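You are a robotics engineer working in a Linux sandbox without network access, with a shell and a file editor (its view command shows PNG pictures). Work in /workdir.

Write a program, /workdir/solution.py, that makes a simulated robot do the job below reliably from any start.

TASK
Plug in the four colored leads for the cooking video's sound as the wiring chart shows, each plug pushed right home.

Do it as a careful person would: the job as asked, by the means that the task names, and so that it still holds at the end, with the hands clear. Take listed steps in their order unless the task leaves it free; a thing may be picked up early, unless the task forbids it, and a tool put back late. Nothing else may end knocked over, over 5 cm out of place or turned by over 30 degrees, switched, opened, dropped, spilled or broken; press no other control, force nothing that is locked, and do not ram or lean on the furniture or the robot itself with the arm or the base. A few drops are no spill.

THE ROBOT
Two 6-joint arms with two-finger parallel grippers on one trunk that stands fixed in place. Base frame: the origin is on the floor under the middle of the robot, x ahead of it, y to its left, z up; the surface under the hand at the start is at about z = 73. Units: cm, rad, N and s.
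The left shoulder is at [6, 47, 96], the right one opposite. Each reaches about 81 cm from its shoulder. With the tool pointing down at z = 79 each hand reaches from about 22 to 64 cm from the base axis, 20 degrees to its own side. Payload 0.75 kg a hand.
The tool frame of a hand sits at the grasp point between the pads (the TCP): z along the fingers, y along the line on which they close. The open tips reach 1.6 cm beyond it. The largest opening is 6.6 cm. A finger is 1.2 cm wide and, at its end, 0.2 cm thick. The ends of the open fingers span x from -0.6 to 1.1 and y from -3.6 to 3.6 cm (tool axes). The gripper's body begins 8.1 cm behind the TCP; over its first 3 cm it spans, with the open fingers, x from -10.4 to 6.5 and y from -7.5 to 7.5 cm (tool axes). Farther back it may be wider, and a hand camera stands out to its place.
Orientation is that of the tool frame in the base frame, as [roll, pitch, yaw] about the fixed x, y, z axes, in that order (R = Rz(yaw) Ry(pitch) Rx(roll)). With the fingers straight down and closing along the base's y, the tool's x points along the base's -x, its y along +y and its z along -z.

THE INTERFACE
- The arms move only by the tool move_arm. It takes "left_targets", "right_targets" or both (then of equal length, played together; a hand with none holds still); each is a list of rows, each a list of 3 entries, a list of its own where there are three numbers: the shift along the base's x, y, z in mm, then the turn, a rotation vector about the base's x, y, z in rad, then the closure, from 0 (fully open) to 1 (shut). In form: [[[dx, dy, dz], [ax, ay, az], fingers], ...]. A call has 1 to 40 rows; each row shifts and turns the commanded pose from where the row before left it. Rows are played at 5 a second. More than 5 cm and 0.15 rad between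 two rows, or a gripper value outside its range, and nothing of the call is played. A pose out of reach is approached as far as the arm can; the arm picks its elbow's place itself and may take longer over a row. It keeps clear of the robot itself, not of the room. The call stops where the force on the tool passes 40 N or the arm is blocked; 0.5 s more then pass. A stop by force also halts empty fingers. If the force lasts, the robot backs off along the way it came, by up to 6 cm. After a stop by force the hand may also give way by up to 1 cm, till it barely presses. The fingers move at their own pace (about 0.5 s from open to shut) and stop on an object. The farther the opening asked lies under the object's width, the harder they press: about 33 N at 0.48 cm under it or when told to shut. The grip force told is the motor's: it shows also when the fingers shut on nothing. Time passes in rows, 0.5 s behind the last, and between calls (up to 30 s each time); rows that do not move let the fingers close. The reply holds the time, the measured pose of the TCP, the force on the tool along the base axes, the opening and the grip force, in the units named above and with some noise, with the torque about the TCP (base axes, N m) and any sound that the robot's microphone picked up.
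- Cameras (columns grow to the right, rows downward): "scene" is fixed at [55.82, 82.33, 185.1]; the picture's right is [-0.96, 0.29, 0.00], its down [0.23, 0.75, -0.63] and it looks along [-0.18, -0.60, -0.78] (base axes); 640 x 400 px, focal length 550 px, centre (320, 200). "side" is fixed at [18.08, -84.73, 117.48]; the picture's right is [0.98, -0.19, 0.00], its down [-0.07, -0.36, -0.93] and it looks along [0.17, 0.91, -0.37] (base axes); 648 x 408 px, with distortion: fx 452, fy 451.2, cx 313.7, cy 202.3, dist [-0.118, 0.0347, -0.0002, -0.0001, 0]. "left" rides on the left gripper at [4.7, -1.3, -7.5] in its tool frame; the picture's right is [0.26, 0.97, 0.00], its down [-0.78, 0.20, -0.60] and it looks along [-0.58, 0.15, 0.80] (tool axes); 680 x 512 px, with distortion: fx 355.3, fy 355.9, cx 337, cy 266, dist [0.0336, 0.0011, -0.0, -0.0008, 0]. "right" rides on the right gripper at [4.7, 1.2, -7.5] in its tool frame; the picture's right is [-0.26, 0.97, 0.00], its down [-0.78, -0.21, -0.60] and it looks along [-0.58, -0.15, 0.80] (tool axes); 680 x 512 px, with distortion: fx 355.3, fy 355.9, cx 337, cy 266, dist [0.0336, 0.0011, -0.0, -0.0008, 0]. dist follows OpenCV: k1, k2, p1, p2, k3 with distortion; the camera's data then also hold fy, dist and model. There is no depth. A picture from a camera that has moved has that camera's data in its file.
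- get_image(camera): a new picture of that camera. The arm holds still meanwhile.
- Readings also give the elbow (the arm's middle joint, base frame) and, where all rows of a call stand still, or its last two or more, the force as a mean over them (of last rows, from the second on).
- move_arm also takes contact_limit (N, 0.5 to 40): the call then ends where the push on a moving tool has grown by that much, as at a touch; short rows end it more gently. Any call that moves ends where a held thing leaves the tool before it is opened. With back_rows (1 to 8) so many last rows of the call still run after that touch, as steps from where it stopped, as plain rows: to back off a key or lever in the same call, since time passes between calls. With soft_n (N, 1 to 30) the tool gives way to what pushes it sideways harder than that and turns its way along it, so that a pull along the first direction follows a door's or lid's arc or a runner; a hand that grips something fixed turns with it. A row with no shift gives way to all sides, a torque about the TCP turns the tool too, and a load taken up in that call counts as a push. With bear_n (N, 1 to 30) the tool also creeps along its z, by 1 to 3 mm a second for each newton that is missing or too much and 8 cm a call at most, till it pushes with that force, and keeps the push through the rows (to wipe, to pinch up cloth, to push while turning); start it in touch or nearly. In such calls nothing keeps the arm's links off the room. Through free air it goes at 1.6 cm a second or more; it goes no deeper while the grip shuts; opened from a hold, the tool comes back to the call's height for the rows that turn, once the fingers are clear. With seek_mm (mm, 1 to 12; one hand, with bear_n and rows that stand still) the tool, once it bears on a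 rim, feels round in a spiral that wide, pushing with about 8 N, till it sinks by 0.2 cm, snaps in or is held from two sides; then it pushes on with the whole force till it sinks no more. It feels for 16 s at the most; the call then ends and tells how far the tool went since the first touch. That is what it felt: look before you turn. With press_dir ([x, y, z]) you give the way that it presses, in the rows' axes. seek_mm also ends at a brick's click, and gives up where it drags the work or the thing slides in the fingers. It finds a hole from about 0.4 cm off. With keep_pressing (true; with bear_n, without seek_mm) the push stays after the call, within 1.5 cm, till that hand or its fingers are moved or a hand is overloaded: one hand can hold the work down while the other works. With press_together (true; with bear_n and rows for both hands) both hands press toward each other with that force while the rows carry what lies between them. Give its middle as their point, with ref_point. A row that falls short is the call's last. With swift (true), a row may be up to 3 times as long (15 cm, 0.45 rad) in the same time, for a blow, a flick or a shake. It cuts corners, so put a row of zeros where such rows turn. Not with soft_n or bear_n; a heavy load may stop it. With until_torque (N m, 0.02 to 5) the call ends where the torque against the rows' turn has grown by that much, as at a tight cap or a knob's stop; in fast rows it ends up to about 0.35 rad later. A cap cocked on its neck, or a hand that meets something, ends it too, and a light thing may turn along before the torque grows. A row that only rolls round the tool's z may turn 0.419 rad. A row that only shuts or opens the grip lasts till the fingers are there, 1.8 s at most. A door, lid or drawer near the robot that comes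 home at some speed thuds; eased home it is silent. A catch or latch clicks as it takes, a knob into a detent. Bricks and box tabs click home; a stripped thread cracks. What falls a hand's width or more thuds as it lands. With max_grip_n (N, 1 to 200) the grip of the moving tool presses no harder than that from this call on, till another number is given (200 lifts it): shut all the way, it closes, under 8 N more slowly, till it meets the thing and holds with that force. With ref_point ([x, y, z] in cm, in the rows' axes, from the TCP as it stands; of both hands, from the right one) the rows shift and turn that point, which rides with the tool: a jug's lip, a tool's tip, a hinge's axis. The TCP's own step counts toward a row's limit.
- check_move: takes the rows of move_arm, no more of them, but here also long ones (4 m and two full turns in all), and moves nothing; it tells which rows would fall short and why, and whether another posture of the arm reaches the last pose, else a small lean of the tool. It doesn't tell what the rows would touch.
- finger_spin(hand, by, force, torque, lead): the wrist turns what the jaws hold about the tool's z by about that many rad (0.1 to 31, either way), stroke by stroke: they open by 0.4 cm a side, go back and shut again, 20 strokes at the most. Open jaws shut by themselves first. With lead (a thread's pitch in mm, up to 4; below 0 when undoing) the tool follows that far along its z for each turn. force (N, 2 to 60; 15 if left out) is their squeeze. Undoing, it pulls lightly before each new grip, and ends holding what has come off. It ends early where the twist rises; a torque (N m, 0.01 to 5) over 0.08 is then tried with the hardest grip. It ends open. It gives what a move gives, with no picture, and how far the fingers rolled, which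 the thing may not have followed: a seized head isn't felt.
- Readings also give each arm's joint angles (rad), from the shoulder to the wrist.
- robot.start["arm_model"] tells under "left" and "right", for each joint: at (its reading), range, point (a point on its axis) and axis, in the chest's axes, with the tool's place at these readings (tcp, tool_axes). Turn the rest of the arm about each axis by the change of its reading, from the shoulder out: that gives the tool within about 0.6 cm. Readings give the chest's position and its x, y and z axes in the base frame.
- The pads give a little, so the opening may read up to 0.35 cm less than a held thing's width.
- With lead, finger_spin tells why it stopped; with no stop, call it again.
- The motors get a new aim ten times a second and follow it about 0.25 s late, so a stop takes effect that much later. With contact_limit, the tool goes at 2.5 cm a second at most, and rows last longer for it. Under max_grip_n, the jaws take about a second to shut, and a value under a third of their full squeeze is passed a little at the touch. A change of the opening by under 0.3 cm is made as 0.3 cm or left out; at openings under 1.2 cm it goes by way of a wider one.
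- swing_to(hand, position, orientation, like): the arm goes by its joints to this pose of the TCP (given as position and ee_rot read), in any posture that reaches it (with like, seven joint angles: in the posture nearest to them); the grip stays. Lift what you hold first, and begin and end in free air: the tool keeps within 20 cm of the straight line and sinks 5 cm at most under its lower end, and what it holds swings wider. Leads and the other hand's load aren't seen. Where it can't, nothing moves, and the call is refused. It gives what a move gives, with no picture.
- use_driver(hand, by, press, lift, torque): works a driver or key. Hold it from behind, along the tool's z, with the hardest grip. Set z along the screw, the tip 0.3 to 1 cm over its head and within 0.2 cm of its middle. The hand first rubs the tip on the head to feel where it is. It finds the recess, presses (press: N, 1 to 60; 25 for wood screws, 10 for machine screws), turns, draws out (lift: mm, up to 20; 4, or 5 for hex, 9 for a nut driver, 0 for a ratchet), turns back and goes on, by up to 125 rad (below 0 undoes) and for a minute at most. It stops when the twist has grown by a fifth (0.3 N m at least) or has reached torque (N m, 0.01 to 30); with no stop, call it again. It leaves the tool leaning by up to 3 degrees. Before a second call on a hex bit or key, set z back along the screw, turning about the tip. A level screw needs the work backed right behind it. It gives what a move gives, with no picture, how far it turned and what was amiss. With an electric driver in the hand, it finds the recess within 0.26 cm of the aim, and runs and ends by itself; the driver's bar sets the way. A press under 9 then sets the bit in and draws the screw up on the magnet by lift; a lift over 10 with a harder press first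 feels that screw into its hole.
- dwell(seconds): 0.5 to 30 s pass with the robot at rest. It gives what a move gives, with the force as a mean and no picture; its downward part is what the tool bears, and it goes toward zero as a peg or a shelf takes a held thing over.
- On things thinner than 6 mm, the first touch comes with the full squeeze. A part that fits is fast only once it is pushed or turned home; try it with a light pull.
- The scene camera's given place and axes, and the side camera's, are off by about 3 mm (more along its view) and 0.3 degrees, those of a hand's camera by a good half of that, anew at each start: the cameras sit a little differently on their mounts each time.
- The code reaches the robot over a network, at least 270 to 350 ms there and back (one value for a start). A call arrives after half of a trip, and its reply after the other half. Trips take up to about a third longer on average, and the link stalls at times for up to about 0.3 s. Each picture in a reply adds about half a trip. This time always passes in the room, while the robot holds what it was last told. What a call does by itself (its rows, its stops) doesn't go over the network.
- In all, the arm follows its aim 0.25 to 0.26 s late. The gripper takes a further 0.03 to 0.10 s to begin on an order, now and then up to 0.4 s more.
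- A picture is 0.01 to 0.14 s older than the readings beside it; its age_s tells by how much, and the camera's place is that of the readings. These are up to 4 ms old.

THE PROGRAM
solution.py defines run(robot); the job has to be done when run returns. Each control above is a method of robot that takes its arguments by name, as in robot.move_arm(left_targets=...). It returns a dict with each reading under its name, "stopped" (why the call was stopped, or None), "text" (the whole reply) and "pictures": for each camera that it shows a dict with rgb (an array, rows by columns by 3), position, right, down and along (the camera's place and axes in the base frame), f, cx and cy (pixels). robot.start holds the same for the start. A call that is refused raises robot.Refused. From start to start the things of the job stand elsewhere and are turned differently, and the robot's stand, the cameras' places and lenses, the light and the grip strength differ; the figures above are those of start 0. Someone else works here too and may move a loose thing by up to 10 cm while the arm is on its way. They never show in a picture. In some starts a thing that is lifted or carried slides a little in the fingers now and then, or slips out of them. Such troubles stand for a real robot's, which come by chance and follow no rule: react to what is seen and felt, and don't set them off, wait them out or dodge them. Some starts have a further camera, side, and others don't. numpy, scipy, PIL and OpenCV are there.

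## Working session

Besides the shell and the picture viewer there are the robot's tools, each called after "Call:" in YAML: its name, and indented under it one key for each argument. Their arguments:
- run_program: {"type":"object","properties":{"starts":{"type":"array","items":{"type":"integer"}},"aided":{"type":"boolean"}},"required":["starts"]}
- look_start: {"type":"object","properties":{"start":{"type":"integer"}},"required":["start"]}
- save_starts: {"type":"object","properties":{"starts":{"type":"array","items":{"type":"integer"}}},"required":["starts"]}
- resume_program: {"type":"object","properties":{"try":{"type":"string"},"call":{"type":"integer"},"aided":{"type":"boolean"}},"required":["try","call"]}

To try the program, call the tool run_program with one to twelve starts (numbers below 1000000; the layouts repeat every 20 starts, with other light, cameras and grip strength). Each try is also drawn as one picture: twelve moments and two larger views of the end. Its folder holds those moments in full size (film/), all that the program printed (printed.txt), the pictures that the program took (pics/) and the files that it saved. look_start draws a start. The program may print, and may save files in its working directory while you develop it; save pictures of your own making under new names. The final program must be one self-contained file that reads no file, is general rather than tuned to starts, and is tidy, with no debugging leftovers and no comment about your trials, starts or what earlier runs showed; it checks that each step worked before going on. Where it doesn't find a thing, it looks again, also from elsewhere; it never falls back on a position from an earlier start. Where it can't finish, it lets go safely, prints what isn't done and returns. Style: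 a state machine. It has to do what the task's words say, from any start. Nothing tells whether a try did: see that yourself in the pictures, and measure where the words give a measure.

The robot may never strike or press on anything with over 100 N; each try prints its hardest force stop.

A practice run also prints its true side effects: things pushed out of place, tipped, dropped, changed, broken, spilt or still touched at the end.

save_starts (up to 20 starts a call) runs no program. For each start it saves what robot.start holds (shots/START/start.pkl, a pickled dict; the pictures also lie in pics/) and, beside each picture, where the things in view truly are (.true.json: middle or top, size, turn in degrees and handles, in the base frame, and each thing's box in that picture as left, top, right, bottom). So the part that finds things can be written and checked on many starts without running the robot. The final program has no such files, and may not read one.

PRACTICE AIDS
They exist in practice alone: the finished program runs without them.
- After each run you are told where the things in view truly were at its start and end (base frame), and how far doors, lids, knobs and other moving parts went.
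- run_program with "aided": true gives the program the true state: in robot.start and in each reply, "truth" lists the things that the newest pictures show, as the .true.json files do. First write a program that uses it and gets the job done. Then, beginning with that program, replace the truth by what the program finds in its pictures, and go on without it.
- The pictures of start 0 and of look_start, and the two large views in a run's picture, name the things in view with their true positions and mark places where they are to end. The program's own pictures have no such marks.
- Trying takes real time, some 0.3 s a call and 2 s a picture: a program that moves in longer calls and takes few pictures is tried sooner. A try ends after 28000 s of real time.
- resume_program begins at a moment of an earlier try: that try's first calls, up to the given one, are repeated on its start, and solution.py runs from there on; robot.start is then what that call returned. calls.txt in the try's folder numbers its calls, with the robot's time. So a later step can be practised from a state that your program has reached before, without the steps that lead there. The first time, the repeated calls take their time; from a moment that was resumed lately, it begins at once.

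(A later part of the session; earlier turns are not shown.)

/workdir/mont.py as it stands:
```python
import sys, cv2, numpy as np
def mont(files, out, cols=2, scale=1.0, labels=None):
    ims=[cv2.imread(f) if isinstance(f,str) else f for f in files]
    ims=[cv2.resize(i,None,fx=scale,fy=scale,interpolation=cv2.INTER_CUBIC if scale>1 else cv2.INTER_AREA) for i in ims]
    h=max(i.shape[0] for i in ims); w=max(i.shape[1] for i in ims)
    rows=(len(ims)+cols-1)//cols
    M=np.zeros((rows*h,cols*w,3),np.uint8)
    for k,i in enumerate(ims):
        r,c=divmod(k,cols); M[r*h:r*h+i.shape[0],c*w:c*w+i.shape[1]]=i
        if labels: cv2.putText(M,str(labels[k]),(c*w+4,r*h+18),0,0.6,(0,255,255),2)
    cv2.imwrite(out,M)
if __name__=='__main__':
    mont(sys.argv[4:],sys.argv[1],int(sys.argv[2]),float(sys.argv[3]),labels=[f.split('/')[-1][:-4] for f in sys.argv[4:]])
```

```bash
cd /workdir && cat lg.sh; sh lg.sh 025 | head -40; grep -n "POWER" -A12 runs/025_start2/log.txt | head -40
```

```text
# short log of runs: only what is unusual
for r in "$@"; do for d in runs/$r*; do echo "== $d"; python3 - $d/log.txt <<'PY'
import sys,re
head=None
for l in open(sys.argv[1]):
    l=l.rstrip()
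    if ' tilt ' in l and ' at ' in l:
        if '->' in l: print(l[:130]); head=None
        else: head=l
        continue
    if 'align roll' in l or 'seek from' in l or 'changed by as much' in l: continue
    if 'grip True' in l:
        if abs(float(re.search(r'pitch (\S+)',l)[1]))<9 and float(re.search(r'share (\S+)',l)[1])>0.65: continue
    if re.search(r'short .* -?0\.(0\d?|1[0-2]?) share 0\.[6-9]',l): continue
    if ' push ' in l and '*' in l and l.count(':')<9: continue
    if head: print(head[:130]); head=None
    print(l[:200])
PY
done; done
== runs/025_start2
[37 c188 t379] red microphone OUT left tilt 41 at [-13.6  24.7   0.7] 31
[38 c190 t382] !! red microphone OUT: the plug does not lie as it did
[39 c195 t388] red microphone OUT left tilt 41 at [-13.4  25.    0.7] 32
[41 c205 t401]    grip True [ 0.54 -0.2   1.85] pitch 19.6 share 0.58 ring False gap 1.38 tip [-9.8   5.78 -3.73]
[50 c265 t531] mixer POWER right tilt 35 at [-16.9 -38.4   0.9] -4
[63 c311 t621] end dict_values([1, 0, 0, 0, 0, 0, 0, 0])
== runs/025_start5
[27 c112 t210] blue microphone OUT left tilt 41 at [-11.4   4.2   1. ] -9
[31 c144 t280]    push 12:1.12(13,0.5) 15:1.07(15,0.4) 18:1.05(18,0.3) 21:1.02(22,0.4) 24:0.95(24,0.4) 27:0.93(28,0.3) 30:0.78(30,0.5) 33:0.78(0,0.8)S 31:0.43(31,0.7) 31:0.02(31,0.8)* 31:0.05(1,0.6)*S
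[48 c236 t475] mixer POWER right tilt 35 at [ -4.6 -41.    0.7] -11
[56 c270 t537]    short blue microphone OUT 0.13 share 0.92
[61 c282 t565] end dict_values([0, 0, 0, 0, 0, 0, 0, 0])
63:[50 c265 t531] mixer POWER right tilt 35 at [-16.9 -38.4   0.9] -4 
64-[52 c275 t543]    grip True [ 0.13 -0.04  1.48] pitch -0.7 share 0.87 ring False gap 1.18 tip [-14.45 -18.74  -1.67]
65-[52 c276 t548]   align roll 0
66-[53 c279 t550]    grip True [ 0.14 -0.05  1.46] pitch -0.7 share 0.85 ring True gap 1.18 tip [-2.5   1.01 -0.5 ]
67-[53 c285 t567]    seek from [-0.27  0.05 -0.03] to [ 0.88  0.04 -0.08] calls 1
68-[54 c286 t567]    grip True [ 0.16 -0.03  1.41] pitch -1.9 share 0.83 ring False gap 1.18 tip [0.83 0.04 0.  ]
69-[54 c288 t573]    push 8:0.14(9,0.7)* to [ 0.85  0.03 -0.01]
70:[55 c292 t578]    short mixer POWER 0.05 share 0.88
71-[56 c295 t586]    short red microphone OUT 0.05 share 0.88
72-[57 c297 t590]    short mixer MIC 1 -0.04 share 0.90
73-[58 c299 t593]    short blue microphone OUT -0.03 share 0.93
74-[59 c301 t596]    short mixer MIC 2 0.04 share 0.91
75-[60 c304 t606]    short mixer LINE 0.01 share 0.89
76-[61 c306 t610]    short monitor AUDIO 0.0 share 0.89
77:[62 c308 t613]    short mixer POWER 0.06 share 0.88
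78-[63 c310 t617]    short battery 12 V 0.07 share 0.92
79-[63 c311 t621] end dict_values([1, 0, 0, 0, 0, 0, 0, 0])
```

Call:
run_program:
  starts: [11,12,13,14,15,16]

```text
start 11: the program ran to its end; ended at 597 s after 304 calls; force stops 1, the hardest at 40 N; side effects: none; picture: runs/026_start11/film.png
truly, at the start (base frame, cm): red lead middle [32.2, 24.1, 73.3]; red plug middle [43.0, 30.9, 73.7], turned -77.0 degrees; red plug middle [44.9, 23.1, 73.7], turned -77.0 degrees; blue lead middle [31.7, 2.3, 73.3]; blue plug middle [43.6, 7.5, 73.7], turned -85.0 degrees; blue plug middle [44.2, -0.4, 73.7], turned -88.0 degrees; green lead middle [33.4, -3.2, 73.4]; green plug middle [45.4, -5.4, 73.6], turned -123.0 degrees; green plug middle [41.0, -12.1, 73.6], turned -121.0 degrees; yellow lead middle [35.7, -39.8, 73.3]; yellow plug middle [42.6, -30.2, 73.6], turned -55.0 degrees; yellow plug middle [47.1, -36.8, 73.6], turned -55.0 degrees; first mixer knob middle [57.0, 12.8, 81.4], turned to 0.0 degrees (shut 0.0, open 270.0); second mixer knob middle [57.0, 8.8, 81.4], turned to 0.0 degrees (shut 0.0, open 270.0); mixer phones knob middle [57.0, 4.9, 81.4], turned to 0.0 degrees (shut 0.0, open 270.0); mixer line knob middle [57.0, 0.9, 81.4], turned to 0.0 degrees (shut 0.0, open 270.0)
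truly, at the end (base frame, cm): red lead middle [40.6, 24.6, 74.8]; red plug middle [52.3, 35.0, 77.6], turned -90.0 degrees; red plug middle [52.3, 14.0, 77.6], turned -90.0 degrees; blue lead middle [40.9, 14.4, 75.0]; blue plug middle [52.3, 24.0, 77.6], turned -90.0 degrees; blue plug middle [52.3, 9.0, 77.6], turned -90.0 degrees; green lead middle [40.7, -6.0, 74.9]; green plug middle [51.5, -1.0, 77.6], turned -90.0 degrees; green plug middle [51.5, -15.3, 77.6], turned -91.0 degrees; yellow lead middle [40.7, -17.8, 74.9]; yellow plug middle [51.3, -6.0, 77.6], turned -89.0 degrees; yellow plug middle [51.3, -29.7, 77.6], turned -90.0 degrees; bean jar middle [30.6, -47.5, 78.2], turned -107.0 degrees; bean jar middle [30.6, -56.5, 78.2], turned -90.0 degrees; bean jar middle [30.6, -65.5, 78.2], turned -73.0 degrees; jar rack middle [48.3, -60.0, 79.2], turned -90.0 degrees
truly, parts that move: first mixer knob turns from 0 (shut) to 270 (open) degrees: 0 at the start, 0 to 0 on the way, 0 at the end; second mixer knob turns from 0 (shut) to 270 (open) degrees: 0 at the start, 0 to 0 on the way, 0 at the end; mixer phones knob turns from 0 (shut) to 270 (open) degrees: 0 at the start, 0 to 0 on the way, 0 at the end; mixer line knob turns from 0 (shut) to 270 (open) degrees: 0 at the start, 0 to 0 on the way, 0 at the end

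start 12: the program ran to its end; ended at 651 s after 315 calls; force stops 3, the hardest at 40 N; side effects: none; picture: runs/026_start12/film.png
truly, at the start (base frame, cm): red lead middle [28.9, 37.7, 73.3]; red plug middle [41.2, 41.1, 73.7], turned -93.0 degrees; red plug middle [40.8, 33.1, 73.7], turned -93.0 degrees; blue lead middle [29.0, 8.1, 73.4]; blue plug middle [37.4, 17.7, 73.7], turned -59.0 degrees; blue plug middle [41.5, 10.9, 73.7], turned -59.0 degrees; green lead middle [28.3, -3.9, 73.3]; green plug middle [40.2, -5.5, 73.6], turned -117.0 degrees; green plug middle [36.6, -12.6, 73.6], turned -117.0 degrees; yellow lead middle [28.7, -20.8, 73.3]; yellow plug middle [40.3, -18.7, 73.6], turned -100.0 degrees; yellow plug middle [39.0, -26.6, 73.6], turned -100.0 degrees; mixer line knob middle [57.0, 0.9, 81.4], turned to 0.0 degrees (shut 0.0, open 270.0); mixer phones knob middle [57.0, 4.9, 81.4], turned to 0.0 degrees (shut 0.0, open 270.0); second mixer knob middle [57.0, 8.8, 81.4], turned to 0.0 degrees (shut 0.0, open 270.0); first mixer knob middle [57.0, 12.8, 81.4], turned to 0.0 degrees (shut 0.0, open 270.0)
truly, at the end (base frame, cm): red lead middle [40.5, 24.0, 74.8]; red plug middle [52.3, 35.0, 77.6], turned -91.0 degrees; red plug middle [52.3, 14.0, 77.6], turned -90.0 degrees; blue lead middle [40.4, 16.4, 74.9]; blue plug middle [52.3, 24.0, 77.6], turned -90.0 degrees; blue plug middle [52.3, 9.0, 77.6], turned -90.0 degrees; green lead middle [40.6, -8.0, 75.0]; green plug middle [51.5, -1.0, 77.6], turned -90.0 degrees; green plug middle [51.5, -15.3, 77.6], turned -90.0 degrees; yellow lead middle [40.7, -17.8, 75.1]; yellow plug middle [51.3, -6.0, 77.7], turned -90.0 degrees; yellow plug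 middle [51.3, -29.6, 77.6], turned -92.0 degrees; bean jar middle [30.6, -47.5, 78.2], turned -107.0 degrees; bean jar middle [30.6, -56.5, 78.2], turned -90.0 degrees; bean jar middle [30.6, -65.5, 78.2], turned -73.0 degrees; jar rack middle [48.3, -60.0, 79.2], turned -90.0 degrees
truly, parts that move: mixer line knob turns from 0 (shut) to 270 (open) degrees: 0 at the start, 0 to 0 on the way, 0 at the end; mixer phones knob turns from 0 (shut) to 270 (open) degrees: 0 at the start, 0 to 0 on the way, 0 at the end; second mixer knob turns from 0 (shut) to 270 (open) degrees: 0 at the start, 0 to 0 on the way, 0 at the end; first mixer knob turns from 0 (shut) to 270 (open) degrees: 0 at the start, 0 to 0 on the way, 0 at the end

start 13: the program ran to its end; ended at 642 s after 305 calls; force stops 6, the hardest at 40 N; side effects: none; picture: runs/026_start13/film.png
truly, at the start (base frame, cm): red lead middle [27.8, 19.1, 73.3]; red plug middle [38.2, 26.5, 73.7], turned -73.0 degrees; red plug middle [40.6, 18.8, 73.7], turned -73.0 degrees; blue lead middle [32.2, -0.9, 73.3]; blue plug middle [43.5, 5.1, 73.7], turned -80.0 degrees; blue plug middle [44.8, -2.8, 73.7], turned -80.0 degrees; green lead middle [34.3, -22.7, 73.3]; green plug middle [44.7, -16.8, 73.6], turned -80.0 degrees; green plug middle [46.1, -24.6, 73.6], turned -80.0 degrees; yellow lead middle [32.4, -45.7, 73.3]; yellow plug middle [42.9, -40.3, 73.6], turned -82.0 degrees; yellow plug middle [43.9, -48.2, 73.6], turned -82.0 degrees; first mixer knob middle [57.0, 2.8, 81.4], turned to 0.0 degrees (shut 0.0, open 270.0); second mixer knob middle [57.0, -1.2, 81.4], turned to 0.0 degrees (shut 0.0, open 270.0); mixer phones knob middle [57.0, -5.1, 81.4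], turned to 0.0 degrees (shut 0.0, open 270.0); mixer line knob middle [57.0, -9.1, 81.4], turned to 0.0 degrees (shut 0.0, open 270.0)
truly, at the end (base frame, cm): red lead middle [40.5, 14.6, 75.2]; red plug middle [52.3, 25.0, 77.6], turned -90.0 degrees; red plug middle [52.3, 4.0, 77.6], turned -90.0 degrees; blue lead middle [40.5, 6.3, 74.7]; blue plug middle [52.3, 14.0, 77.6], turned -90.0 degrees; blue plug middle [52.3, -1.0, 77.6], turned -90.0 degrees; green lead middle [40.4, -18.3, 74.8]; green plug middle [51.5, -11.0, 77.6], turned -90.0 degrees; green plug middle [51.5, -25.3, 77.6], turned -90.0 degrees; yellow lead middle [40.7, -27.8, 75.0]; yellow plug middle [51.3, -16.0, 77.6], turned -89.0 degrees; yellow plug middle [51.3, -39.7, 77.6], turned -89.0 degrees; bean jar middle [30.6, -57.5, 78.2], turned -107.0 degrees; bean jar middle [30.6, -66.5, 78.2], turned -90.0 degrees; vented sprouter lid middle [47.8, 56.2, 74.5], turned 1.0 degrees; siphon cap middle [43.0, 67.2, 75.1], turned -90.0 degrees
truly, parts that move: first mixer knob turns from 0 (shut) to 270 (open) degrees: 0 at the start, 0 to 0 on the way, 0 at the end; second mixer knob turns from 0 (shut) to 270 (open) degrees: 0 at the start, 0 to 0 on the way, 0 at the end; mixer phones knob turns from 0 (shut) to 270 (open) degrees: 0 at the start, 0 to 0 on the way, 0 at the end; mixer line knob turns from 0 (shut) to 270 (open) degrees: 0 at the start, 0 to 0 on the way, 0 at the end

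start 14: the program ran to its end; ended at 603 s after 308 calls; force stops 1, the hardest at 40 N; side effects: none; picture: runs/026_start14/film.png
truly, at the start (base frame, cm): red lead middle [32.5, 31.7, 73.3]; red plug middle [43.8, 37.6, 73.7], turned -80.0 degrees; red plug middle [45.1, 29.8, 73.7], turned -80.0 degrees; blue lead middle [33.9, 11.0, 73.3]; blue plug middle [43.8, 19.0, 73.7], turned -70.0 degrees; blue plug middle [46.6, 11.5, 73.7], turned -70.0 degrees; green lead middle [35.1, -21.8, 73.3]; green plug middle [43.8, -13.5, 73.6], turned -66.0 degrees; green plug middle [47.1, -20.8, 73.6], turned -66.0 degrees; yellow lead middle [25.2, -33.4, 73.1]; yellow plug middle [35.1, -27.1, 73.7], turned -77.0 degrees; yellow plug middle [36.8, -34.9, 73.6], turned -77.0 degrees; mixer line knob middle [57.0, -4.1, 81.4], turned to 0.0 degrees (shut 0.0, open 270.0); mixer phones knob middle [57.0, -0.1, 81.4], turned to 0.0 degrees (shut 0.0, open 270.0); first mixer knob middle [57.0, 7.8, 81.4], turned to 0.0 degrees (shut 0.0, open 270.0); second mixer knob middle [57.0, 3.8, 81.4], turned to 0.0 degrees (shut 0.0, open 270.0)
truly, at the end (base frame, cm): red lead middle [40.5, 19.4, 75.0]; red plug middle [52.3, 30.0, 77.6], turned -90.0 degrees; red plug middle [52.3, 9.0, 77.6], turned -90.0 degrees; blue lead middle [40.4, 11.7, 74.9]; blue plug middle [52.3, 19.0, 77.6], turned -90.0 degrees; blue plug middle [52.3, 4.0, 77.6], turned -90.0 degrees; green lead middle [40.2, -15.2, 74.8]; green plug middle [51.5, -6.0, 77.6], turned -89.0 degrees; green plug middle [51.5, -20.3, 77.6], turned -90.0 degrees; yellow lead middle [40.6, -22.9, 75.1]; yellow plug middle [51.3, -11.0, 77.6], turned -90.0 degrees; yellow plug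 middle [51.3, -34.7, 77.6], turned -90.0 degrees; bean jar middle [30.6, -52.5, 78.2], turned -107.0 degrees; bean jar middle [30.6, -61.5, 78.2], turned -90.0 degrees; bean jar middle [30.6, -70.5, 78.2], turned -73.0 degrees; vented sprouter lid middle [47.8, 61.2, 74.5], turned 1.0 degrees
truly, parts that move: mixer line knob turns from 0 (shut) to 270 (open) degrees: 0 at the start, 0 to 0 on the way, 0 at the end; mixer phones knob turns from 0 (shut) to 270 (open) degrees: 0 at the start, 0 to 0 on the way, 0 at the end; first mixer knob turns from 0 (shut) to 270 (open) degrees: 0 at the start, 0 to 0 on the way, 0 at the end; second mixer knob turns from 0 (shut) to 270 (open) degrees: 0 at the start, 0 to 0 on the way, 0 at the end

start 15: the program ran to its end; ended at 752 s after 374 calls; force stops 16, the hardest at 54 N; side effects: none; picture: runs/026_start15/film.png
truly, at the start (base frame, cm): red lead middle [26.2, 25.0, 73.3]; red plug middle [38.7, 22.6, 73.7], turned -119.0 degrees; red plug middle [34.8, 15.6, 73.7], turned -119.0 degrees; blue lead middle [27.4, -6.3, 73.3]; blue plug middle [40.2, -6.4, 73.7], turned -109.0 degrees; blue plug middle [37.6, -14.0, 73.7], turned -109.0 degrees; green lead middle [28.9, -31.8, 73.3]; green plug middle [39.7, -26.6, 73.6], turned -84.0 degrees; green plug middle [40.6, -34.5, 73.6], turned -84.0 degrees; yellow lead middle [29.3, -46.3, 73.4]; yellow plug middle [41.1, -44.9, 73.6], turned -102.0 degrees; yellow plug middle [39.2, -52.7, 73.6], turned -104.0 degrees; first mixer knob middle [52.0, -2.2, 81.4], turned to 0.0 degrees (shut 0.0, open 270.0); second mixer knob middle [52.0, -6.2, 81.4], turned to 0.0 degrees (shut 0.0, open 270.0); mixer phones knob middle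 [52.0, -10.1, 81.4], turned to 0.0 degrees (shut 0.0, open 270.0); mixer line knob middle [52.0, -14.1, 81.4], turned to 0.0 degrees (shut 0.0, open 270.0)
truly, at the end (base frame, cm): red lead middle [35.5, 8.9, 74.9]; red plug middle [47.3, 20.0, 77.6], turned -89.0 degrees; red plug middle [47.3, -1.0, 77.6], turned -90.0 degrees; blue lead middle [35.3, 1.7, 74.8]; blue plug middle [47.3, 9.0, 77.6], turned -90.0 degrees; blue plug middle [47.3, -6.0, 77.6], turned -90.0 degrees; green lead middle [35.4, -23.3, 74.8]; green plug middle [46.5, -16.0, 77.6], turned -90.0 degrees; green plug middle [46.5, -30.3, 77.6], turned -90.0 degrees; yellow lead middle [35.7, -32.7, 75.0]; yellow plug middle [46.3, -21.0, 77.6], turned -90.0 degrees; yellow plug middle [46.3, -44.7, 77.6], turned -90.0 degrees; vented sprouter lid middle [42.8, 51.2, 74.5], turned 1.0 degrees; bean jar middle [25.6, -62.5, 78.2], turned -107.0 degrees; mixer line knob middle [52.0, -14.1, 81.4], turned to 0.0 degrees (shut 0.0, open 270.0); siphon cap middle [42.8, 62.2, 75.1], turned -90.0 degrees
truly, parts that move: first mixer knob turns from 0 (shut) to 270 (open) degrees: 0 at the start, 0 to 0 on the way, 0 at the end; second mixer knob turns from 0 (shut) to 270 (open) degrees: 0 at the start, 0 to 0 on the way, 0 at the end; mixer phones knob turns from 0 (shut) to 270 (open) degrees: 0 at the start, 0 to 0 on the way, 0 at the end; mixer line knob turns from 0 (shut) to 270 (open) degrees: 0 at the start, 0 to 0 on the way, 0 at the end

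start 16: the program ran to its end; ended at 724 s after 370 calls; force stops 11, the hardest at 53 N; side effects: none; picture: runs/026_start16/film.png
truly, at the start (base frame, cm): red lead middle [29.1, 34.7, 73.3]; red plug middle [41.3, 38.4, 73.7], turned -92.0 degrees; red plug middle [41.1, 30.4, 73.7], turned -92.0 degrees; blue lead middle [31.2, 8.9, 73.4]; blue plug middle [42.7, 15.1, 73.7], turned -80.0 degrees; blue plug middle [43.7, 7.0, 73.7], turned -80.0 degrees; green lead middle [31.5, -5.5, 73.3]; green plug middle [43.0, -2.3, 73.6], turned -95.0 degrees; green plug middle [42.5, -10.3, 73.6], turned -94.0 degrees; yellow lead middle [29.7, -27.0, 73.3]; yellow plug middle [41.5, -26.4, 73.6], turned -107.0 degrees; yellow plug middle [39.2, -34.1, 73.6], turned -107.0 degrees; first mixer knob middle [57.0, 12.8, 81.4], turned to 0.0 degrees (shut 0.0, open 270.0); second mixer knob middle [57.0, 8.8, 81.4], turned to 0.0 degrees (shut 0.0, open 270.0); mixer phones knob middle [57.0, 4.9, 81.4], turned to 0.0 degrees (shut 0.0, open 270.0); mixer line knob middle [57.0, 0.9, 81.4], turned to 0.0 degrees (shut 0.0, open 270.0)
truly, at the end (base frame, cm): red lead middle [40.5, 24.1, 74.8]; red plug middle [52.3, 35.0, 77.6], turned -88.0 degrees; red plug middle [52.3, 14.0, 77.6], turned -90.0 degrees; blue lead middle [40.3, 16.4, 74.9]; blue plug middle [52.3, 24.0, 77.6], turned -90.0 degrees; blue plug middle [52.3, 9.0, 77.6], turned -90.0 degrees; green lead middle [40.5, -7.9, 74.9]; green plug middle [51.5, -1.0, 77.6], turned -90.0 degrees; green plug middle [51.5, -15.3, 77.6], turned -90.0 degrees; yellow lead middle [40.7, -18.0, 75.1]; yellow plug middle [51.3, -6.0, 77.6], turned -90.0 degrees; yellow plug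 middle [51.3, -29.7, 77.6], turned -90.0 degrees; bean jar middle [30.6, -47.5, 78.2], turned -107.0 degrees; bean jar middle [30.6, -56.5, 78.2], turned -90.0 degrees; bean jar middle [30.6, -65.5, 78.2], turned -73.0 degrees; jar rack middle [48.3, -60.0, 79.2], turned -90.0 degrees
truly, parts that move: first mixer knob turns from 0 (shut) to 270 (open) degrees: 0 at the start, 0 to 0 on the way, 0 at the end; second mixer knob turns from 0 (shut) to 270 (open) degrees: 0 at the start, 0 to 0 on the way, 0 at the end; mixer phones knob turns from 0 (shut) to 270 (open) degrees: 0 at the start, 0 to 0 on the way, 0 at the end; mixer line knob turns from 0 (shut) to 270 (open) degrees: 0 at the start, 0 to 0 on the way, 0 at the end
```

```bash
cd /workdir; sh lg.sh 026 | head -120
```

```text
== runs/026_start11
[39 c193 t373] mixer LINE right tilt 29 at [ -7.5 -19.2   0.8] -30
[40 c195 t377] !! mixer LINE: the plug does not lie as it did
[51 c256 t495] battery 12 V right tilt 15 at [ -5.6 -50.7   0.7] 33
[65 c304 t597] end dict_values([0, 0, 0, 0, 1, 0, 0, 0])
== runs/026_start12
[37 c186 t373] mixer POWER right tilt 35 at [-12.2 -32.8   0.7] 5
[38 c188 t376]    way in (3, np.True_)
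[47 c259 t538] red microphone OUT left tilt 8 at [-12.4  27.2   0.8] -4
[61 c315 t651] end dict_values([0, 0, 0, 0, 0, 0, 0, 0])
== runs/026_start13
[22 c93 t184] mixer MIC 2 right tilt 29 at [-9.  -6.9  0.8] 9
[26 c126 t259]    push 12:1.02(16,1.3) 15:1.02(25,1.4) 18:0.94(20,1.4) 21:0.69(30,1.1) 21:0.67(6,1.4)S 19:0.60(17,1.4) 22:0.31(26,1.3) 22:0.23(6,1.4)S 20:-0.02(24,1.2)* 20:-0.14(18,1.3)* 23:-0.15(6,1.
[32 c159 t323] blue microphone OUT left tilt 41 at [-10.3   0.9   0.9] 11
[36 c191 t394]    push 12:1.01(14,0.6) 15:0.94(15,0.3) 18:0.90(16,0.2) 21:0.73(21,0.4) 24:0.45(21,0.5) 24:0.32(20,0.2) 27:0.19(26,0.4) 30:0.01(26,0.5)* 33:-0.13(30,0.7)* 36:-0.08(1,0.9)*S to [ 3.09 -0
[48 c257 t531] battery 12 V right tilt 8 at [ -8.8 -52.2   0.7] 8
[62 c305 t642] end dict_values([0, 0, 0, 0, 0, 0, 0, 0])
== runs/026_start14
[37 c171 t327] mixer POWER right tilt 35 at [-17.6 -36.1   0.7] 12
[38 c173 t332] !! mixer POWER: the plug does not lie as it did
[49 c236 t456] red microphone OUT left tilt 35 at [-9.8 28.6  0.8] 8
[53 c251 t481] !! red microphone OUT: the plug sits askew in the fingers
[54 c258 t493] red microphone OUT left tilt 41 at [-10.5  20.6   0.9] 43
[67 c308 t603] end dict_values([1, 0, 0, 0, 0, 0, 1, 0])
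== runs/026_start15
[12 c27 t49] red microphone OUT left tilt 8 at [-9.8 24.1  0.8] -29
[17 c64 t123]    push 12:0.82(28,0.6) 12:0.80(37,0.8) 15:0.83(4,1.0)S 13:0.78(36,0.9) 16:0.82(4,0.9)S 14:0.76(35,1.1) 17:0.81(4,1.3)S 15:0.79(5,1.1)S 13:0.73(34,1.0) 16:0.77(4,1.1)S 14:0.70(37,1.1) 17
[18 c68 t131]    short red microphone OUT 0.94 share 0.94
[18 c68 t131] !! regrip red microphone OUT
[18 c72 t138]    stop stopped in row 3 (left hand): the force on the tool passed its limit at 44 N (the readings are from
[18 c72 t138] !! red microphone OUT: stopped in row 3 (left hand): the force on the tool passed its limit at 44 N (the readings are from after the stop); the commanded pose is now the measured one
[20 c79 t148]    short red microphone OUT 0.97 share 0.94
[20 c79 t148] !! regrip red microphone OUT
[20 c83 t155]    stop stopped in row 3 (left hand): the force on the tool passed its limit at 52 N (the readings are from
[20 c83 t155] !! red microphone OUT: stopped in row 3 (left hand): the force on the tool passed its limit at 52 N (the readings are from after the stop); the commanded pose is now the measured one
[26 c116 t225] blue microphone OUT left tilt 41 at [-8.5 -5.   0.8] -19
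[30 c148 t298]    push 12:1.26(12,1.3) 12:1.23(15,1.1) 15:1.21(13,1.4) 18:1.13(16,0.9) 21:0.96(21,1.0) 24:0.75(23,0.7) 27:0.55(25,0.6) 30:0.21(26,0.9) 30:-0.09(30,0.9)* 30:-0.25(30,1.1)* 33:-0.22(1,0.
[42 c219 t442] mixer MIC 1 left tilt 35 at [-13.8  17.2   0.8] -28
[46 c252 t515]    push 12:1.37(13,0.6) 15:1.28(14,0.9) 18:1.20(17,1.0) 21:1.13(24,1.1) 24:1.00(29,1.4) 27:0.86(31,1.8) 30:0.88(5,2.3)S 28:0.32(32,1.8) 28:0.34(5,2.0)S 26:-0.17(29,1.7)* 26:-0.12(6,1.7)
[52 c285 t581] battery 12 V right tilt 8 at [ -8.5 -51.7   0.7] -14
[59 c317 t641]    short red microphone OUT 0.97 share 0.94
[59 c317 t641] !! regrip red microphone OUT
[59 c321 t648]    stop stopped in row 3 (left hand): the force on the tool passed its limit at 50 N (the readings are from
[59 c321 t648] !! red microphone OUT: stopped in row 3 (left hand): the force on the tool passed its limit at 50 N (the readings are from after the stop); the commanded pose is now the measured one
[61 c328 t658]    short red microphone OUT 1.0 share 0.94
[61 c328 t658] !! regrip red microphone OUT
[61 c332 t665]    stop stopped in row 3 (left hand): the force on the tool passed its limit at 54 N (the readings are from
[61 c332 t665] !! red microphone OUT: stopped in row 3 (left hand): the force on the tool passed its limit at 54 N (the readings are from after the stop); the commanded pose is now the measured one
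[63 c339 t675]    short red microphone OUT 0.98 share 0.94
[63 c339 t675] !! regrip red microphone OUT
[72 c374 t752] end dict_values([2, 0, 0, 0, 0, 0, 0, 0])
== runs/026_start16
[22 c85 t164] red microphone OUT left tilt 8 at [-12.4  24.4   0.8] -2
[27 c121 t239]    push 12:1.04(21,1.3) 15:1.00(33,1.3) 18:0.98(31,1.2) 21:0.94(39,1.4) 24:0.95(3,1.3)S 22:0.94(3,1.4)S 20:0.87(33,1.4) 23:0.90(3,1.3)S 21:0.84(34,1.4) 24:0.68(36,1.5) 27:0.01(38,1.9) 2
[28 c125 t245]    short red microphone OUT 0.22 share 0.93
[28 c125 t245] !! regrip red microphone OUT
[28 c129 t252]    stop stopped in row 3 (left hand): the force on the tool passed its limit at 48 N (the readings are from
[28 c129 t252] !! red microphone OUT: stopped in row 3 (left hand): the force on the tool passed its limit at 48 N (the readings are from after the stop); the commanded pose is now the measured one
[30 c136 t260]    short red microphone OUT 0.28 share 0.93
[30 c136 t260] !! regrip red microphone OUT
[30 c140 t268]    stop stopped in row 3 (left hand): the force on the tool passed its limit at 40 N (the readings are from
[30 c140 t268] !! red microphone OUT: stopped in row 3 (left hand): the force on the tool passed its limit at 40 N (the readings are from after the stop); the commanded pose is now the measured one
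[36 c175 t338] blue microphone OUT left tilt 41 at [-11.    1.    0.8] 9
[40 c211 t413]    push 12:1.07(10,1.4) 15:1.02(16,1.2) 18:1.00(16,1.3) 21:0.77(18,1.2) 24:0.64(24,1.3) 27:0.45(24,1.1) 30:0.11(23,1.2)* 30:-0.04(25,1.5)* 33:-0.08(33,1.3)* to [3.05 0.07 0.06]
[41 c216 t422] battery 12 V right tilt 35 at [-13.5 -48.1   0.7] -17
[42 c218 t425]    way in (0, np.True_)
[51 c274 t538] mixer POWER right tilt 29 at [-11.2 -40.4   0.7] -17
[57 c304 t608]    short red microphone OUT 0.26 share 0.93
[57 c304 t608] !! regrip red microphone OUT
[57 c308 t615]    stop stopped in row 3 (left hand): the force on the tool passed its limit at 52 N (the readings are from
[57 c308 t615] !! red microphone OUT: stopped in row 3 (left hand): the force on the tool passed its limit at 52 N (the readings are from after the stop); the commanded pose is now the measured one
[59 c315 t623]    short red microphone OUT 0.28 share 0.93
[59 c315 t623] !! regrip red microphone OUT
[59 c319 t630]    stop stopped in row 3 (left hand): the force on the tool passed its limit at 53 N (the readings are from
[59 c319 t630] !! red microphone OUT: stopped in row 3 (left hand): the force on the tool passed its limit at 53 N (the readings are from after the stop); the commanded pose is now the measured one
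[61 c326 t639]    short red microphone OUT 0.27 share 0.93
[61 c326 t639] !! regrip red microphone OUT
[61 c330 t647]    stop stopped in row 3 (left hand): the force on the tool passed its limit at 49 N (the readings are from
[61 c330 t647] !! red microphone OUT: stopped in row 3 (left hand): the force on the tool passed its limit at 49 N (the readings are from after the stop); the commanded pose is now the measured one
[63 c337 t656]    short red microphone OUT 0.25 share 0.93
[63 c337 t656] !! regrip red microphone OUT
[72 c370 t724] end dict_values([2, 0, 0, 0, 0, 0, 0, 0])
```

```bash
cd /workdir && sed -n 1,30p runs/026_start15/log.txt | cut -c1-420; ls runs/026_start15/film; cat dm.py; cat t5.py
```

```text
[12 c27 t49] red microphone OUT left tilt 8 at [-9.8 24.1  0.8] -29 
[14 c37 t62]    grip True [-0.29  0.    1.02] pitch -0.5 share 0.90 ring True gap 1.39 tip [-5.86  0.92 -1.85]
[14 c38 t67]   align roll -36
[15 c41 t70]    grip True [-0.31  0.03  1.03] pitch -0.6 share 0.93 ring True gap 1.39 tip [-2.33 -1.37  0.42]
[15 c47 t82]    seek from [-0.19 -0.03  0.05] to [ 1.88 -0.04 -0.11] calls 1
[16 c48 t82]    grip True [-0.26  0.03  0.97] pitch -1.0 share 0.93 ring False gap 1.39 tip [ 1.81  0.01 -0.04]
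[17 c64 t123]    grip True [-0.09  0.02  0.88] pitch -3.7 share 0.89 ring False gap 1.39 tip [ 2.14 -0.03 -0.04]
[17 c64 t123]    push 12:0.82(28,0.6) 12:0.80(37,0.8) 15:0.83(4,1.0)S 13:0.78(36,0.9) 16:0.82(4,0.9)S 14:0.76(35,1.1) 17:0.81(4,1.3)S 15:0.79(5,1.1)S 13:0.73(34,1.0) 16:0.77(4,1.1)S 14:0.70(37,1.1) 17:0.74(5,0.9)S 15:0.68(36,1.0) 18:0.73(5,1.2)S to [ 2.14 -0.03 -0.04]
[18 c68 t131]    short red microphone OUT 0.94 share 0.94
[18 c68 t131] !! regrip red microphone OUT
[18 c72 t138]    stop stopped in row 3 (left hand): the force on the tool passed its limit at 44 N (the readings are from 
[18 c72 t138] !! red microphone OUT: stopped in row 3 (left hand): the force on the tool passed its limit at 44 N (the readings are from after the stop); the commanded pose is now the measured one
[20 c79 t148]    short red microphone OUT 0.97 share 0.94
[20 c79 t148] !! regrip red microphone OUT
[20 c83 t155]    stop stopped in row 3 (left hand): the force on the tool passed its limit at 52 N (the readings are from 
[20 c83 t155] !! red microphone OUT: stopped in row 3 (left hand): the force on the tool passed its limit at 52 N (the readings are from after the stop); the commanded pose is now the measured one
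[21 c89 t167] monitor AUDIO right tilt 8 at [ -7.4 -33.6   0.7] 6 
[23 c99 t180]    grip True [-0.12  0.14  1.13] pitch -0.3 share 0.93 ring False gap 1.19 tip [-4.6  -3.87 -1.89]
[23 c100 t184]   align roll 0
[24 c101 t184]    grip True [-0.12  0.14  1.13] pitch -0.1 share 0.92 ring True gap 1.19 tip [-2.55  0.95 -0.67]
[24 c107 t206]    seek from [-0.23 -0.05  0.01] to [ 1.28  0.03 -0.19] calls 1
[25 c108 t206]    grip True [-0.1   0.14  1.11] pitch -1.7 share 0.89 ring False gap 1.19 tip [ 1.26  0.01 -0.09]
[25 c111 t215]    push 8:-0.03(16,1.0)* 11:-0.04(26,1.1)* to [ 1.41 -0.01 -0.08]
[26 c115 t220]    short monitor AUDIO -0.01 share 0.92
[26 c116 t225] blue microphone OUT left tilt 41 at [-8.5 -5.   0.8] -19 
[28 c126 t240]    grip True [0.07 0.06 1.53] pitch -0.2 share 0.93 ring False gap 1.39 tip [ -4.11 -16.56  -2.13]
[28 c127 t244]   align roll 0
[29 c129 t246]    grip True [0.09 0.08 1.51] pitch 0.0 share 0.86 ring True gap 1.39 tip [-2.48 -1.16 -0.67]
[29 c135 t260]    seek from [-0.18 -0.01  0.02] to [ 1.44  0.04 -0.02] calls 1
[30 c136 t260]    grip True [0.08 0.07 1.53] pitch -0.6 share 0.90 ring False gap 1.39 tip [1.46 0.06 0.02]
00_0s.png
01_26s.png
02_67s.png
03_91s.png
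04_129s.png
05_162s.png
06_245s.png
07_309s.png
08_436s.png
09_545s.png
10_710s.png
11_752s.png
"""python3 dm.py COLS SCALE RUN:n,n,n RUN:n,...  -> v/a.png"""
import sys,cv2,glob
from mont import mont
ims=[];lab=[]
for a in sys.argv[3:]:
    r,ns=a.split(':'); run=glob.glob('runs/'+r+'*')[0]
    fs=[f for f in sorted(glob.glob(run+'/pics/*.png'),key=lambda f:int(f.split('/')[-1].split('_')[0])) if not f.split('/')[-1].startswith('000')]
    for n in ns.split(','):
        ims.append(cv2.rotate(cv2.imread(fs[int(n)-1]),cv2.ROTATE_180)); lab.append(r[9:]+':'+n)
mont(ims,'v/a.png',int(sys.argv[1]),float(sys.argv[2]),lab)
import sys,pickle,json,glob,cv2,time,numpy as np
np.set_printoptions(precision=2,suppress=True,linewidth=200)
exec(''.join(open(f'src/{n}.py').read() for n in ('core','vision','calib','arm','plan')))
class Rb: pass
for s in range(20):
    rb=Rb(); rb.start=pickle.load(open(f'shots/{s}/start.pkl','rb'))
    th={}
    for f in glob.glob(f'shots/{s}/pics/*.true.json'):
        for t in json.load(open(f))['things']: th[t['name'],tuple(t['centre'])]=t
    k=[t for t in th.values() if t['name']=='first mixer knob'][0]['centre']
    O=np.array([k[0]-4.33,k[1]+1.2,73.]); C=Calibration(); C.x[:3]=-O
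    arms=[Arm(rb,h,C) for h in('left','right')]; out=[]; t0=time.time()
    for c,plug in PLUGS.items():
        ts=sorted([t for t in th.values() if t['name']==c+' plug'],key=lambda t:-t['centre'][1])
        for t,sock in zip(ts,WIRING[c]):
            yaw=t['yaw']+90; L=lying_at(plug,*(np.array(t['centre'])-O)[:2],yaw)@frame(p=[.5-plug.pin/2,0,0])
            S=insert_strains(arms,plug,sock,FIXTURES); b=best_pick(L,S,FIXTURES)
            if b[1] is None: out.append(f'NONE({len(S)},{t["centre"][0]:.0f},{t["centre"][1]:.0f},{yaw:.0f})'); continue
            r=best_roll(b[1],plug,sock,inverse(grasp_pose(L,b[2]))@L,FIXTURES)[1]
            out.append(f'{b[1].name[0]}{b[2]}/{r}:{b[0]:.1f}')
    print(s,O[:2],' '.join(out),round(time.time()-t0))
```

View /workdir/runs/026_start15/film.png

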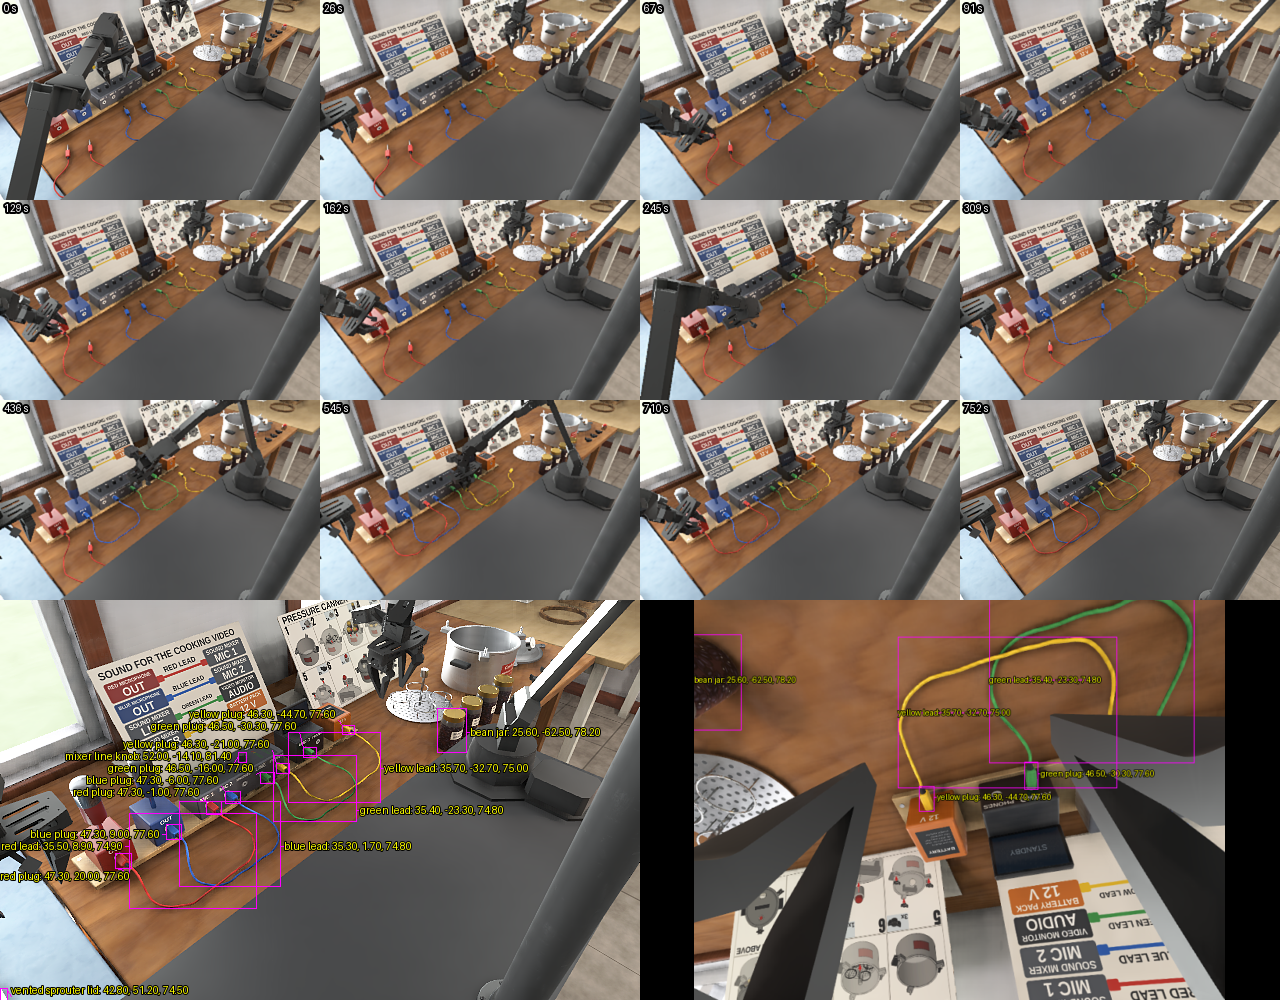

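```bash
cd /workdir && tail -22 runs/026_start15/log.txt | cut -c1-420 | head -12; echo; grep -n "red microphone OUT left" -A10 runs/026_start16/log.txt | cut -c1-420;  tail -16 runs/026_start16/log.txt | cut -c1-420 | head -5; echo;  grep -n "red microphone OUT left" -A8 runs/026_start12/log.txt | cut -c1-420; python3 t5.py
```

```text
[58 c314 t633]    short battery 12 V -0.0 share 0.94
[59 c317 t641]    short red microphone OUT 0.97 share 0.94
[59 c317 t641] !! regrip red microphone OUT
[59 c321 t648]    stop stopped in row 3 (left hand): the force on the tool passed its limit at 50 N (the readings are from 
[59 c321 t648] !! red microphone OUT: stopped in row 3 (left hand): the force on the tool passed its limit at 50 N (the readings are from after the stop); the commanded pose is now the measured one
[61 c328 t658]    short red microphone OUT 1.0 share 0.94
[61 c328 t658] !! regrip red microphone OUT
[61 c332 t665]    stop stopped in row 3 (left hand): the force on the tool passed its limit at 54 N (the readings are from 
[61 c332 t665] !! red microphone OUT: stopped in row 3 (left hand): the force on the tool passed its limit at 54 N (the readings are from after the stop); the commanded pose is now the measured one
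[63 c339 t675]    short red microphone OUT 0.98 share 0.94
[63 c339 t675] !! regrip red microphone OUT
[63 c352 t706]    push 12:0.90(17,0.5) 15:0.83(21,0.7) 18:0.59(21,1.1) 21:0.22(24,1.5) 21:-0.32(25,1.5)* 21:-0.36(36,1.2)* to [3.32 0.29 0.14]

17:[22 c85 t164] red microphone OUT left tilt 8 at [-12.4  24.4   0.8] -2 
18-[24 c95 t180]    grip True [0.   0.01 1.2 ] pitch -0.8 share 0.94 ring False gap 1.36 tip [-8.05  3.33 -1.7 ]
19-[24 c96 t184]   align roll -36
20-[25 c98 t186]    grip True [0.02 0.03 1.15] pitch -0.5 share 0.94 ring True gap 1.36 tip [-2.43 -1.38  0.36]
21-[25 c104 t198]    seek from [-0.21  0.05  0.  ] to [ 1.84 -0.13 -0.11] calls 1
22-[26 c105 t198]    grip True [0.07 0.07 1.11] pitch -2.0 share 0.91 ring False gap 1.36 tip [ 1.79 -0.02 -0.02]
23-[27 c121 t239]    grip True [0.15 0.07 1.15] pitch -1.1 share 0.88 ring False gap 1.4 tip [ 2.83 -0.04 -0.15]
24-[27 c121 t239]    push 12:1.04(21,1.3) 15:1.00(33,1.3) 18:0.98(31,1.2) 21:0.94(39,1.4) 24:0.95(3,1.3)S 22:0.94(3,1.4)S 20:0.87(33,1.4) 23:0.90(3,1.3)S 21:0.84(34,1.4) 24:0.68(36,1.5) 27:0.01(38,1.9) 27:0.05(6,1.2)S 25:0.08(4,0.7)S 23:0.08(6,0.7)S to [ 2.83 -0.04 -0.15]
25-[28 c125 t245]    short red microphone OUT 0.22 share 0.93
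26-[28 c125 t245] !! regrip red microphone OUT
27-[28 c129 t252]    stop stopped in row 3 (left hand): the force on the tool passed its limit at 48 N (the readings are from 
[61 c326 t639] !! regrip red microphone OUT
[61 c330 t647]    stop stopped in row 3 (left hand): the force on the tool passed its limit at 49 N (the readings are from 
[61 c330 t647] !! red microphone OUT: stopped in row 3 (left hand): the force on the tool passed its limit at 49 N (the readings are from after the stop); the commanded pose is now the measured one
[63 c337 t656]    short red microphone OUT 0.25 share 0.93
[63 c337 t656] !! regrip red microphone OUT

59:[47 c259 t538] red microphone OUT left tilt 8 at [-12.4  27.2   0.8] -4 
60-[50 c271 t558]    grip True [-0.32 -0.03  1.08] pitch -0.4 share 0.94 ring False gap 1.39 tip [-10.15   9.48  -1.9 ]
61-[50 c272 t564]   align roll -36
62-[51 c274 t565]    grip True [-0.31 -0.03  1.1 ] pitch -0.9 share 0.94 ring True gap 1.39 tip [-2.4  -1.17  0.29]
63-[51 c285 t584]    seek from [-0.26 -0.02  0.03] to [ 1.89 -0.04 -0.04] calls 1
64-[52 c286 t584]    grip True [-0.26 -0.04  1.02] pitch -0.7 share 0.94 ring False gap 1.39 tip [ 1.82 -0.01 -0.  ]
65-[52 c293 t604]    push 12:1.00(22,1.5) 15:0.96(27,1.3) 18:0.90(30,1.4) 21:0.36(25,1.4) 21:-0.12(33,1.4)* 21:-0.11(2,1.1)*S to [ 3.12 -0.11 -0.03]
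66-[53 c297 t610]    short red microphone OUT 0.01 share 0.93
67-[54 c299 t613]    short red microphone OUT 0.02 share 0.92
0 [52.67 14.  ] l29/-36:0.8 l35/0:0.1 l41/12:0.3 l29/0:0.0 r29/12:0.3 r29/0:0.0 r29/0:0.0 r29/-12:0.1 4
1 [52.67  4.  ] l41/12:0.3 l29/-12:0.1 l29/24:0.9 r22/12:0.3 r15/0:0.3 r15/0:0.5 r8/0:0.6 r15/0:0.5 4
2 [52.67  9.  ] l41/12:0.3 l29/0:0.0 l41/0:0.2 l29/-12:0.1 r22/12:0.5 r29/0:0.0 r35/0:0.1 r29/-12:0.6 4
3 [52.67  9.  ] l8/-36:1.3 l8/-12:0.8 l41/0:0.2 r35/24:0.7 r15/12:0.3 r15/0:0.3 r8/0:0.7 r15/0:0.6 3
4 [47.67 14.  ] l29/-36:0.6 l29/0:0.0 l41/0:0.2 l29/0:0.0 r29/12:0.1 r29/0:0.0 r29/0:0.0 r29/-12:0.1 3
5 [47.67 -1.  ] l41/0:0.2 l29/-12:0.1 l41/0:0.2 r29/0:0.0 r29/0:0.0 r35/-12:0.2 r35/0:0.5 r8/0:0.8 4
6 [52.67  9.  ] l41/12:0.8 l35/0:0.2 l41/0:0.2 l29/-12:0.1 r22/12:0.1 r22/0:0.1 r35/0:0.1 r35/-12:0.3 4
7 [52.67  9.  ] l41/12:0.4 l29/0:0.0 l41/0:0.2 l29/-12:0.2 r29/0:0.0 r29/0:0.0 r35/0:0.1 r35/-12:0.3 4
8 [52.67  9.  ] l41/12:0.6 l35/0:0.1 l41/0:0.2 l29/-12:0.1 r29/0:0.0 r29/0:0.0 r35/0:0.1 r35/-12:0.4 4
9 [52.67  9.  ] l41/12:0.4 l35/0:0.2 l41/0:0.2 l35/-12:0.7 r29/0:0.2 r29/0:0.0 r15/0:0.6 r15/0:0.5 3
10 [52.67  9.  ] l35/24:0.7 l35/0:0.1 l41/0:0.2 l29/-12:0.4 r22/12:0.3 r15/0:0.3 r8/0:0.9 r8/0:0.9 4
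11 [52.67 14.  ] l41/12:0.3 l29/0:0.0 l41/12:0.3 l29/0:0.3 l35/-12:0.6 r29/0:0.0 r15/12:0.8 r15/0:0.4 4
12 [52.67 14.  ] l8/-36:1.5 l35/0:0.5 l41/12:0.3 l29/0:0.0 r29/12:0.2 r29/0:0.0 r29/0:0.0 r35/-12:0.1 4
13 [52.67  4.  ] l41/12:0.3 l29/-12:0.1 l41/0:0.3 r29/12:0.2 r22/0:0.1 r15/0:0.3 r8/0:0.7 r8/0:0.7 4
14 [52.67  9.  ] l35/24:0.8 l35/0:0.1 l41/0:0.2 l29/-12:0.1 r22/12:0.3 r15/0:0.3 r35/0:0.6 r8/0:1.0 4
15 [47.67 -1.  ] l8/-36:1.3 l35/-12:0.6 l41/0:0.4 r29/0:0.0 r35/0:0.2 r8/0:0.7 r8/0:0.8 r8/0:1.0 4
16 [52.67 14.  ] l8/-36:1.4 l35/0:0.2 l41/12:0.3 l29/0:0.0 r29/12:0.3 r29/0:0.0 r29/0:0.0 r35/-12:0.1 4
17 [52.67  9.  ] l15/-36:1.4 l15/0:0.7 l41/0:0.2 l29/-12:0.3 r29/0:0.0 r29/0:0.0 r29/0:0.0 r29/-12:0.1 4
18 [52.67  9.  ] l41/12:0.3 l29/0:0.0 l41/0:0.2 l35/-12:0.5 r29/0:0.0 r29/0:0.0 r8/0:0.8 r35/-12:0.5 4
19 [52.67 19.  ] l29/-24:1.1 l35/0:0.1 l41/12:0.3 l29/0:0.0 l29/-12:0.2 r29/0:0.0 r41/12:0.6 r15/0:0.4 4
```

```bash
cd /workdir && cat res.py src/exp.py; cat ed.py; sed -n 45,66p runs/026_start15/calls.txt | cut -c1-330; python3 dm.py 3 0.6 026_start15:15,16,17,18,19,20
```

```text
"""python3 res.py RUN CALL STATE [exp]: dev build that resumes from a saved state"""
import sys,pickle,glob,os
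run=glob.glob('runs/'+sys.argv[1]+'*')[0]; st=pickle.load(open(run+'/states.pkl','rb'))
if len(sys.argv)<3: print(run,[k for k in st]); sys.exit()
key=(int(sys.argv[2]),sys.argv[3]); os.system('sh build.sh dev')
s=f"\ndef run(robot):\n    job=_restore(robot,{st[key]!r}); _calls[0]={key[0]}\n"
if len(sys.argv)>4: s+="    J.append(job); experiment(job)\n"+open(f'src/{sys.argv[4]}.py').read()
else: s+=f"    job.survey=job.{key[1]}; job.run()\n"
open('solution.py','a').write(s); os.system('python3 -c "import solution"')

np.set_printoptions(suppress=True,precision=2,linewidth=200)
def run(robot):
    robot.start['pictures']=robot.get_image(camera='right')['pictures']
    a=Arm(robot,'right',Calibration()); a.closure=1.0
    ref=a.forward(np.array([0.91827,0.92698,1.11367,-0.50019,0.69747,1.24442]))[0]
    cmd=a.reading.copy(); K=np.array([78,200,300,52,56,30.])
    def goto(lead,n=3):
        nonlocal cmd
        goal=a.forward(a.q+lead)[0]
        aims=[cmd]+between(cmd,[goal],1.5,0.05); cmd=goal
        steps=[difference(b,c) for b,c in zip(aims,aims[1:])]
        r=a.play([[list(d[:3]*10),list(d[3:]),1.0] for d in steps]+a.still(n))
        if r['stopped']: cmd=a.reading.copy()
        print('   rows',len(steps),'tcp lead',np.linalg.norm(goal[:3,3]-a.reading[:3,3]).round(1),(lead*1e3).round(),(r['stopped'] or '')[:70],r.get('heard'),r['time_s'])
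        return r
    for F in [(14,0,0),(18,0,0),(20,2,0),(22,4,0),(24,4,0),(26,4,0),(28,4,0),(30,4,0),(32,4,0),(35,4,0)]:
        T,ax,pt=a.forward(a.q); point=T[:3,3]+[2.5,0,-1.2]
        r=goto(np.cross(ax,point-pt)@F/100/K)
        d=difference(ref,a.forward(a.q)[0])
        print(F,d[:3],np.degrees(d[3:]).round(1),a.wrench[:3].round(),a.wrench[3:].round(1))
        if snapped(r): break
def sub(f,a,b):
    s=open(f).read(); assert s.count(a)==1,(f,a,s.count(a)); open(f,'w').write(s.replace(a,b))
def cut(f,a,b,new):
    s=open(f).read(); assert s.count(a)==1,(f,a,s.count(a)); i=s.index(a); j=s.index(b,i); open(f,'w').write(s[:i]+new+s[j:])
45 76.7 s move_arm
46 77.9 s move_arm
47 81.6 s move_arm
48 81.9 s get_image
49 86.3 s move_arm
50 89.5 s move_arm
51 91.5 s move_arm
52 95.0 s move_arm
53 96.6 s move_arm
54 100.0 s move_arm
55 101.8 s move_arm
56 105.1 s move_arm
57 108.6 s move_arm
58 111.0 s move_arm
59 114.6 s move_arm
60 116.8 s move_arm
61 120.5 s move_arm
62 121.9 s move_arm
63 123.4 s move_arm
64 123.8 s get_image
65 126.9 s move_arm
66 128.9 s move_arm
```

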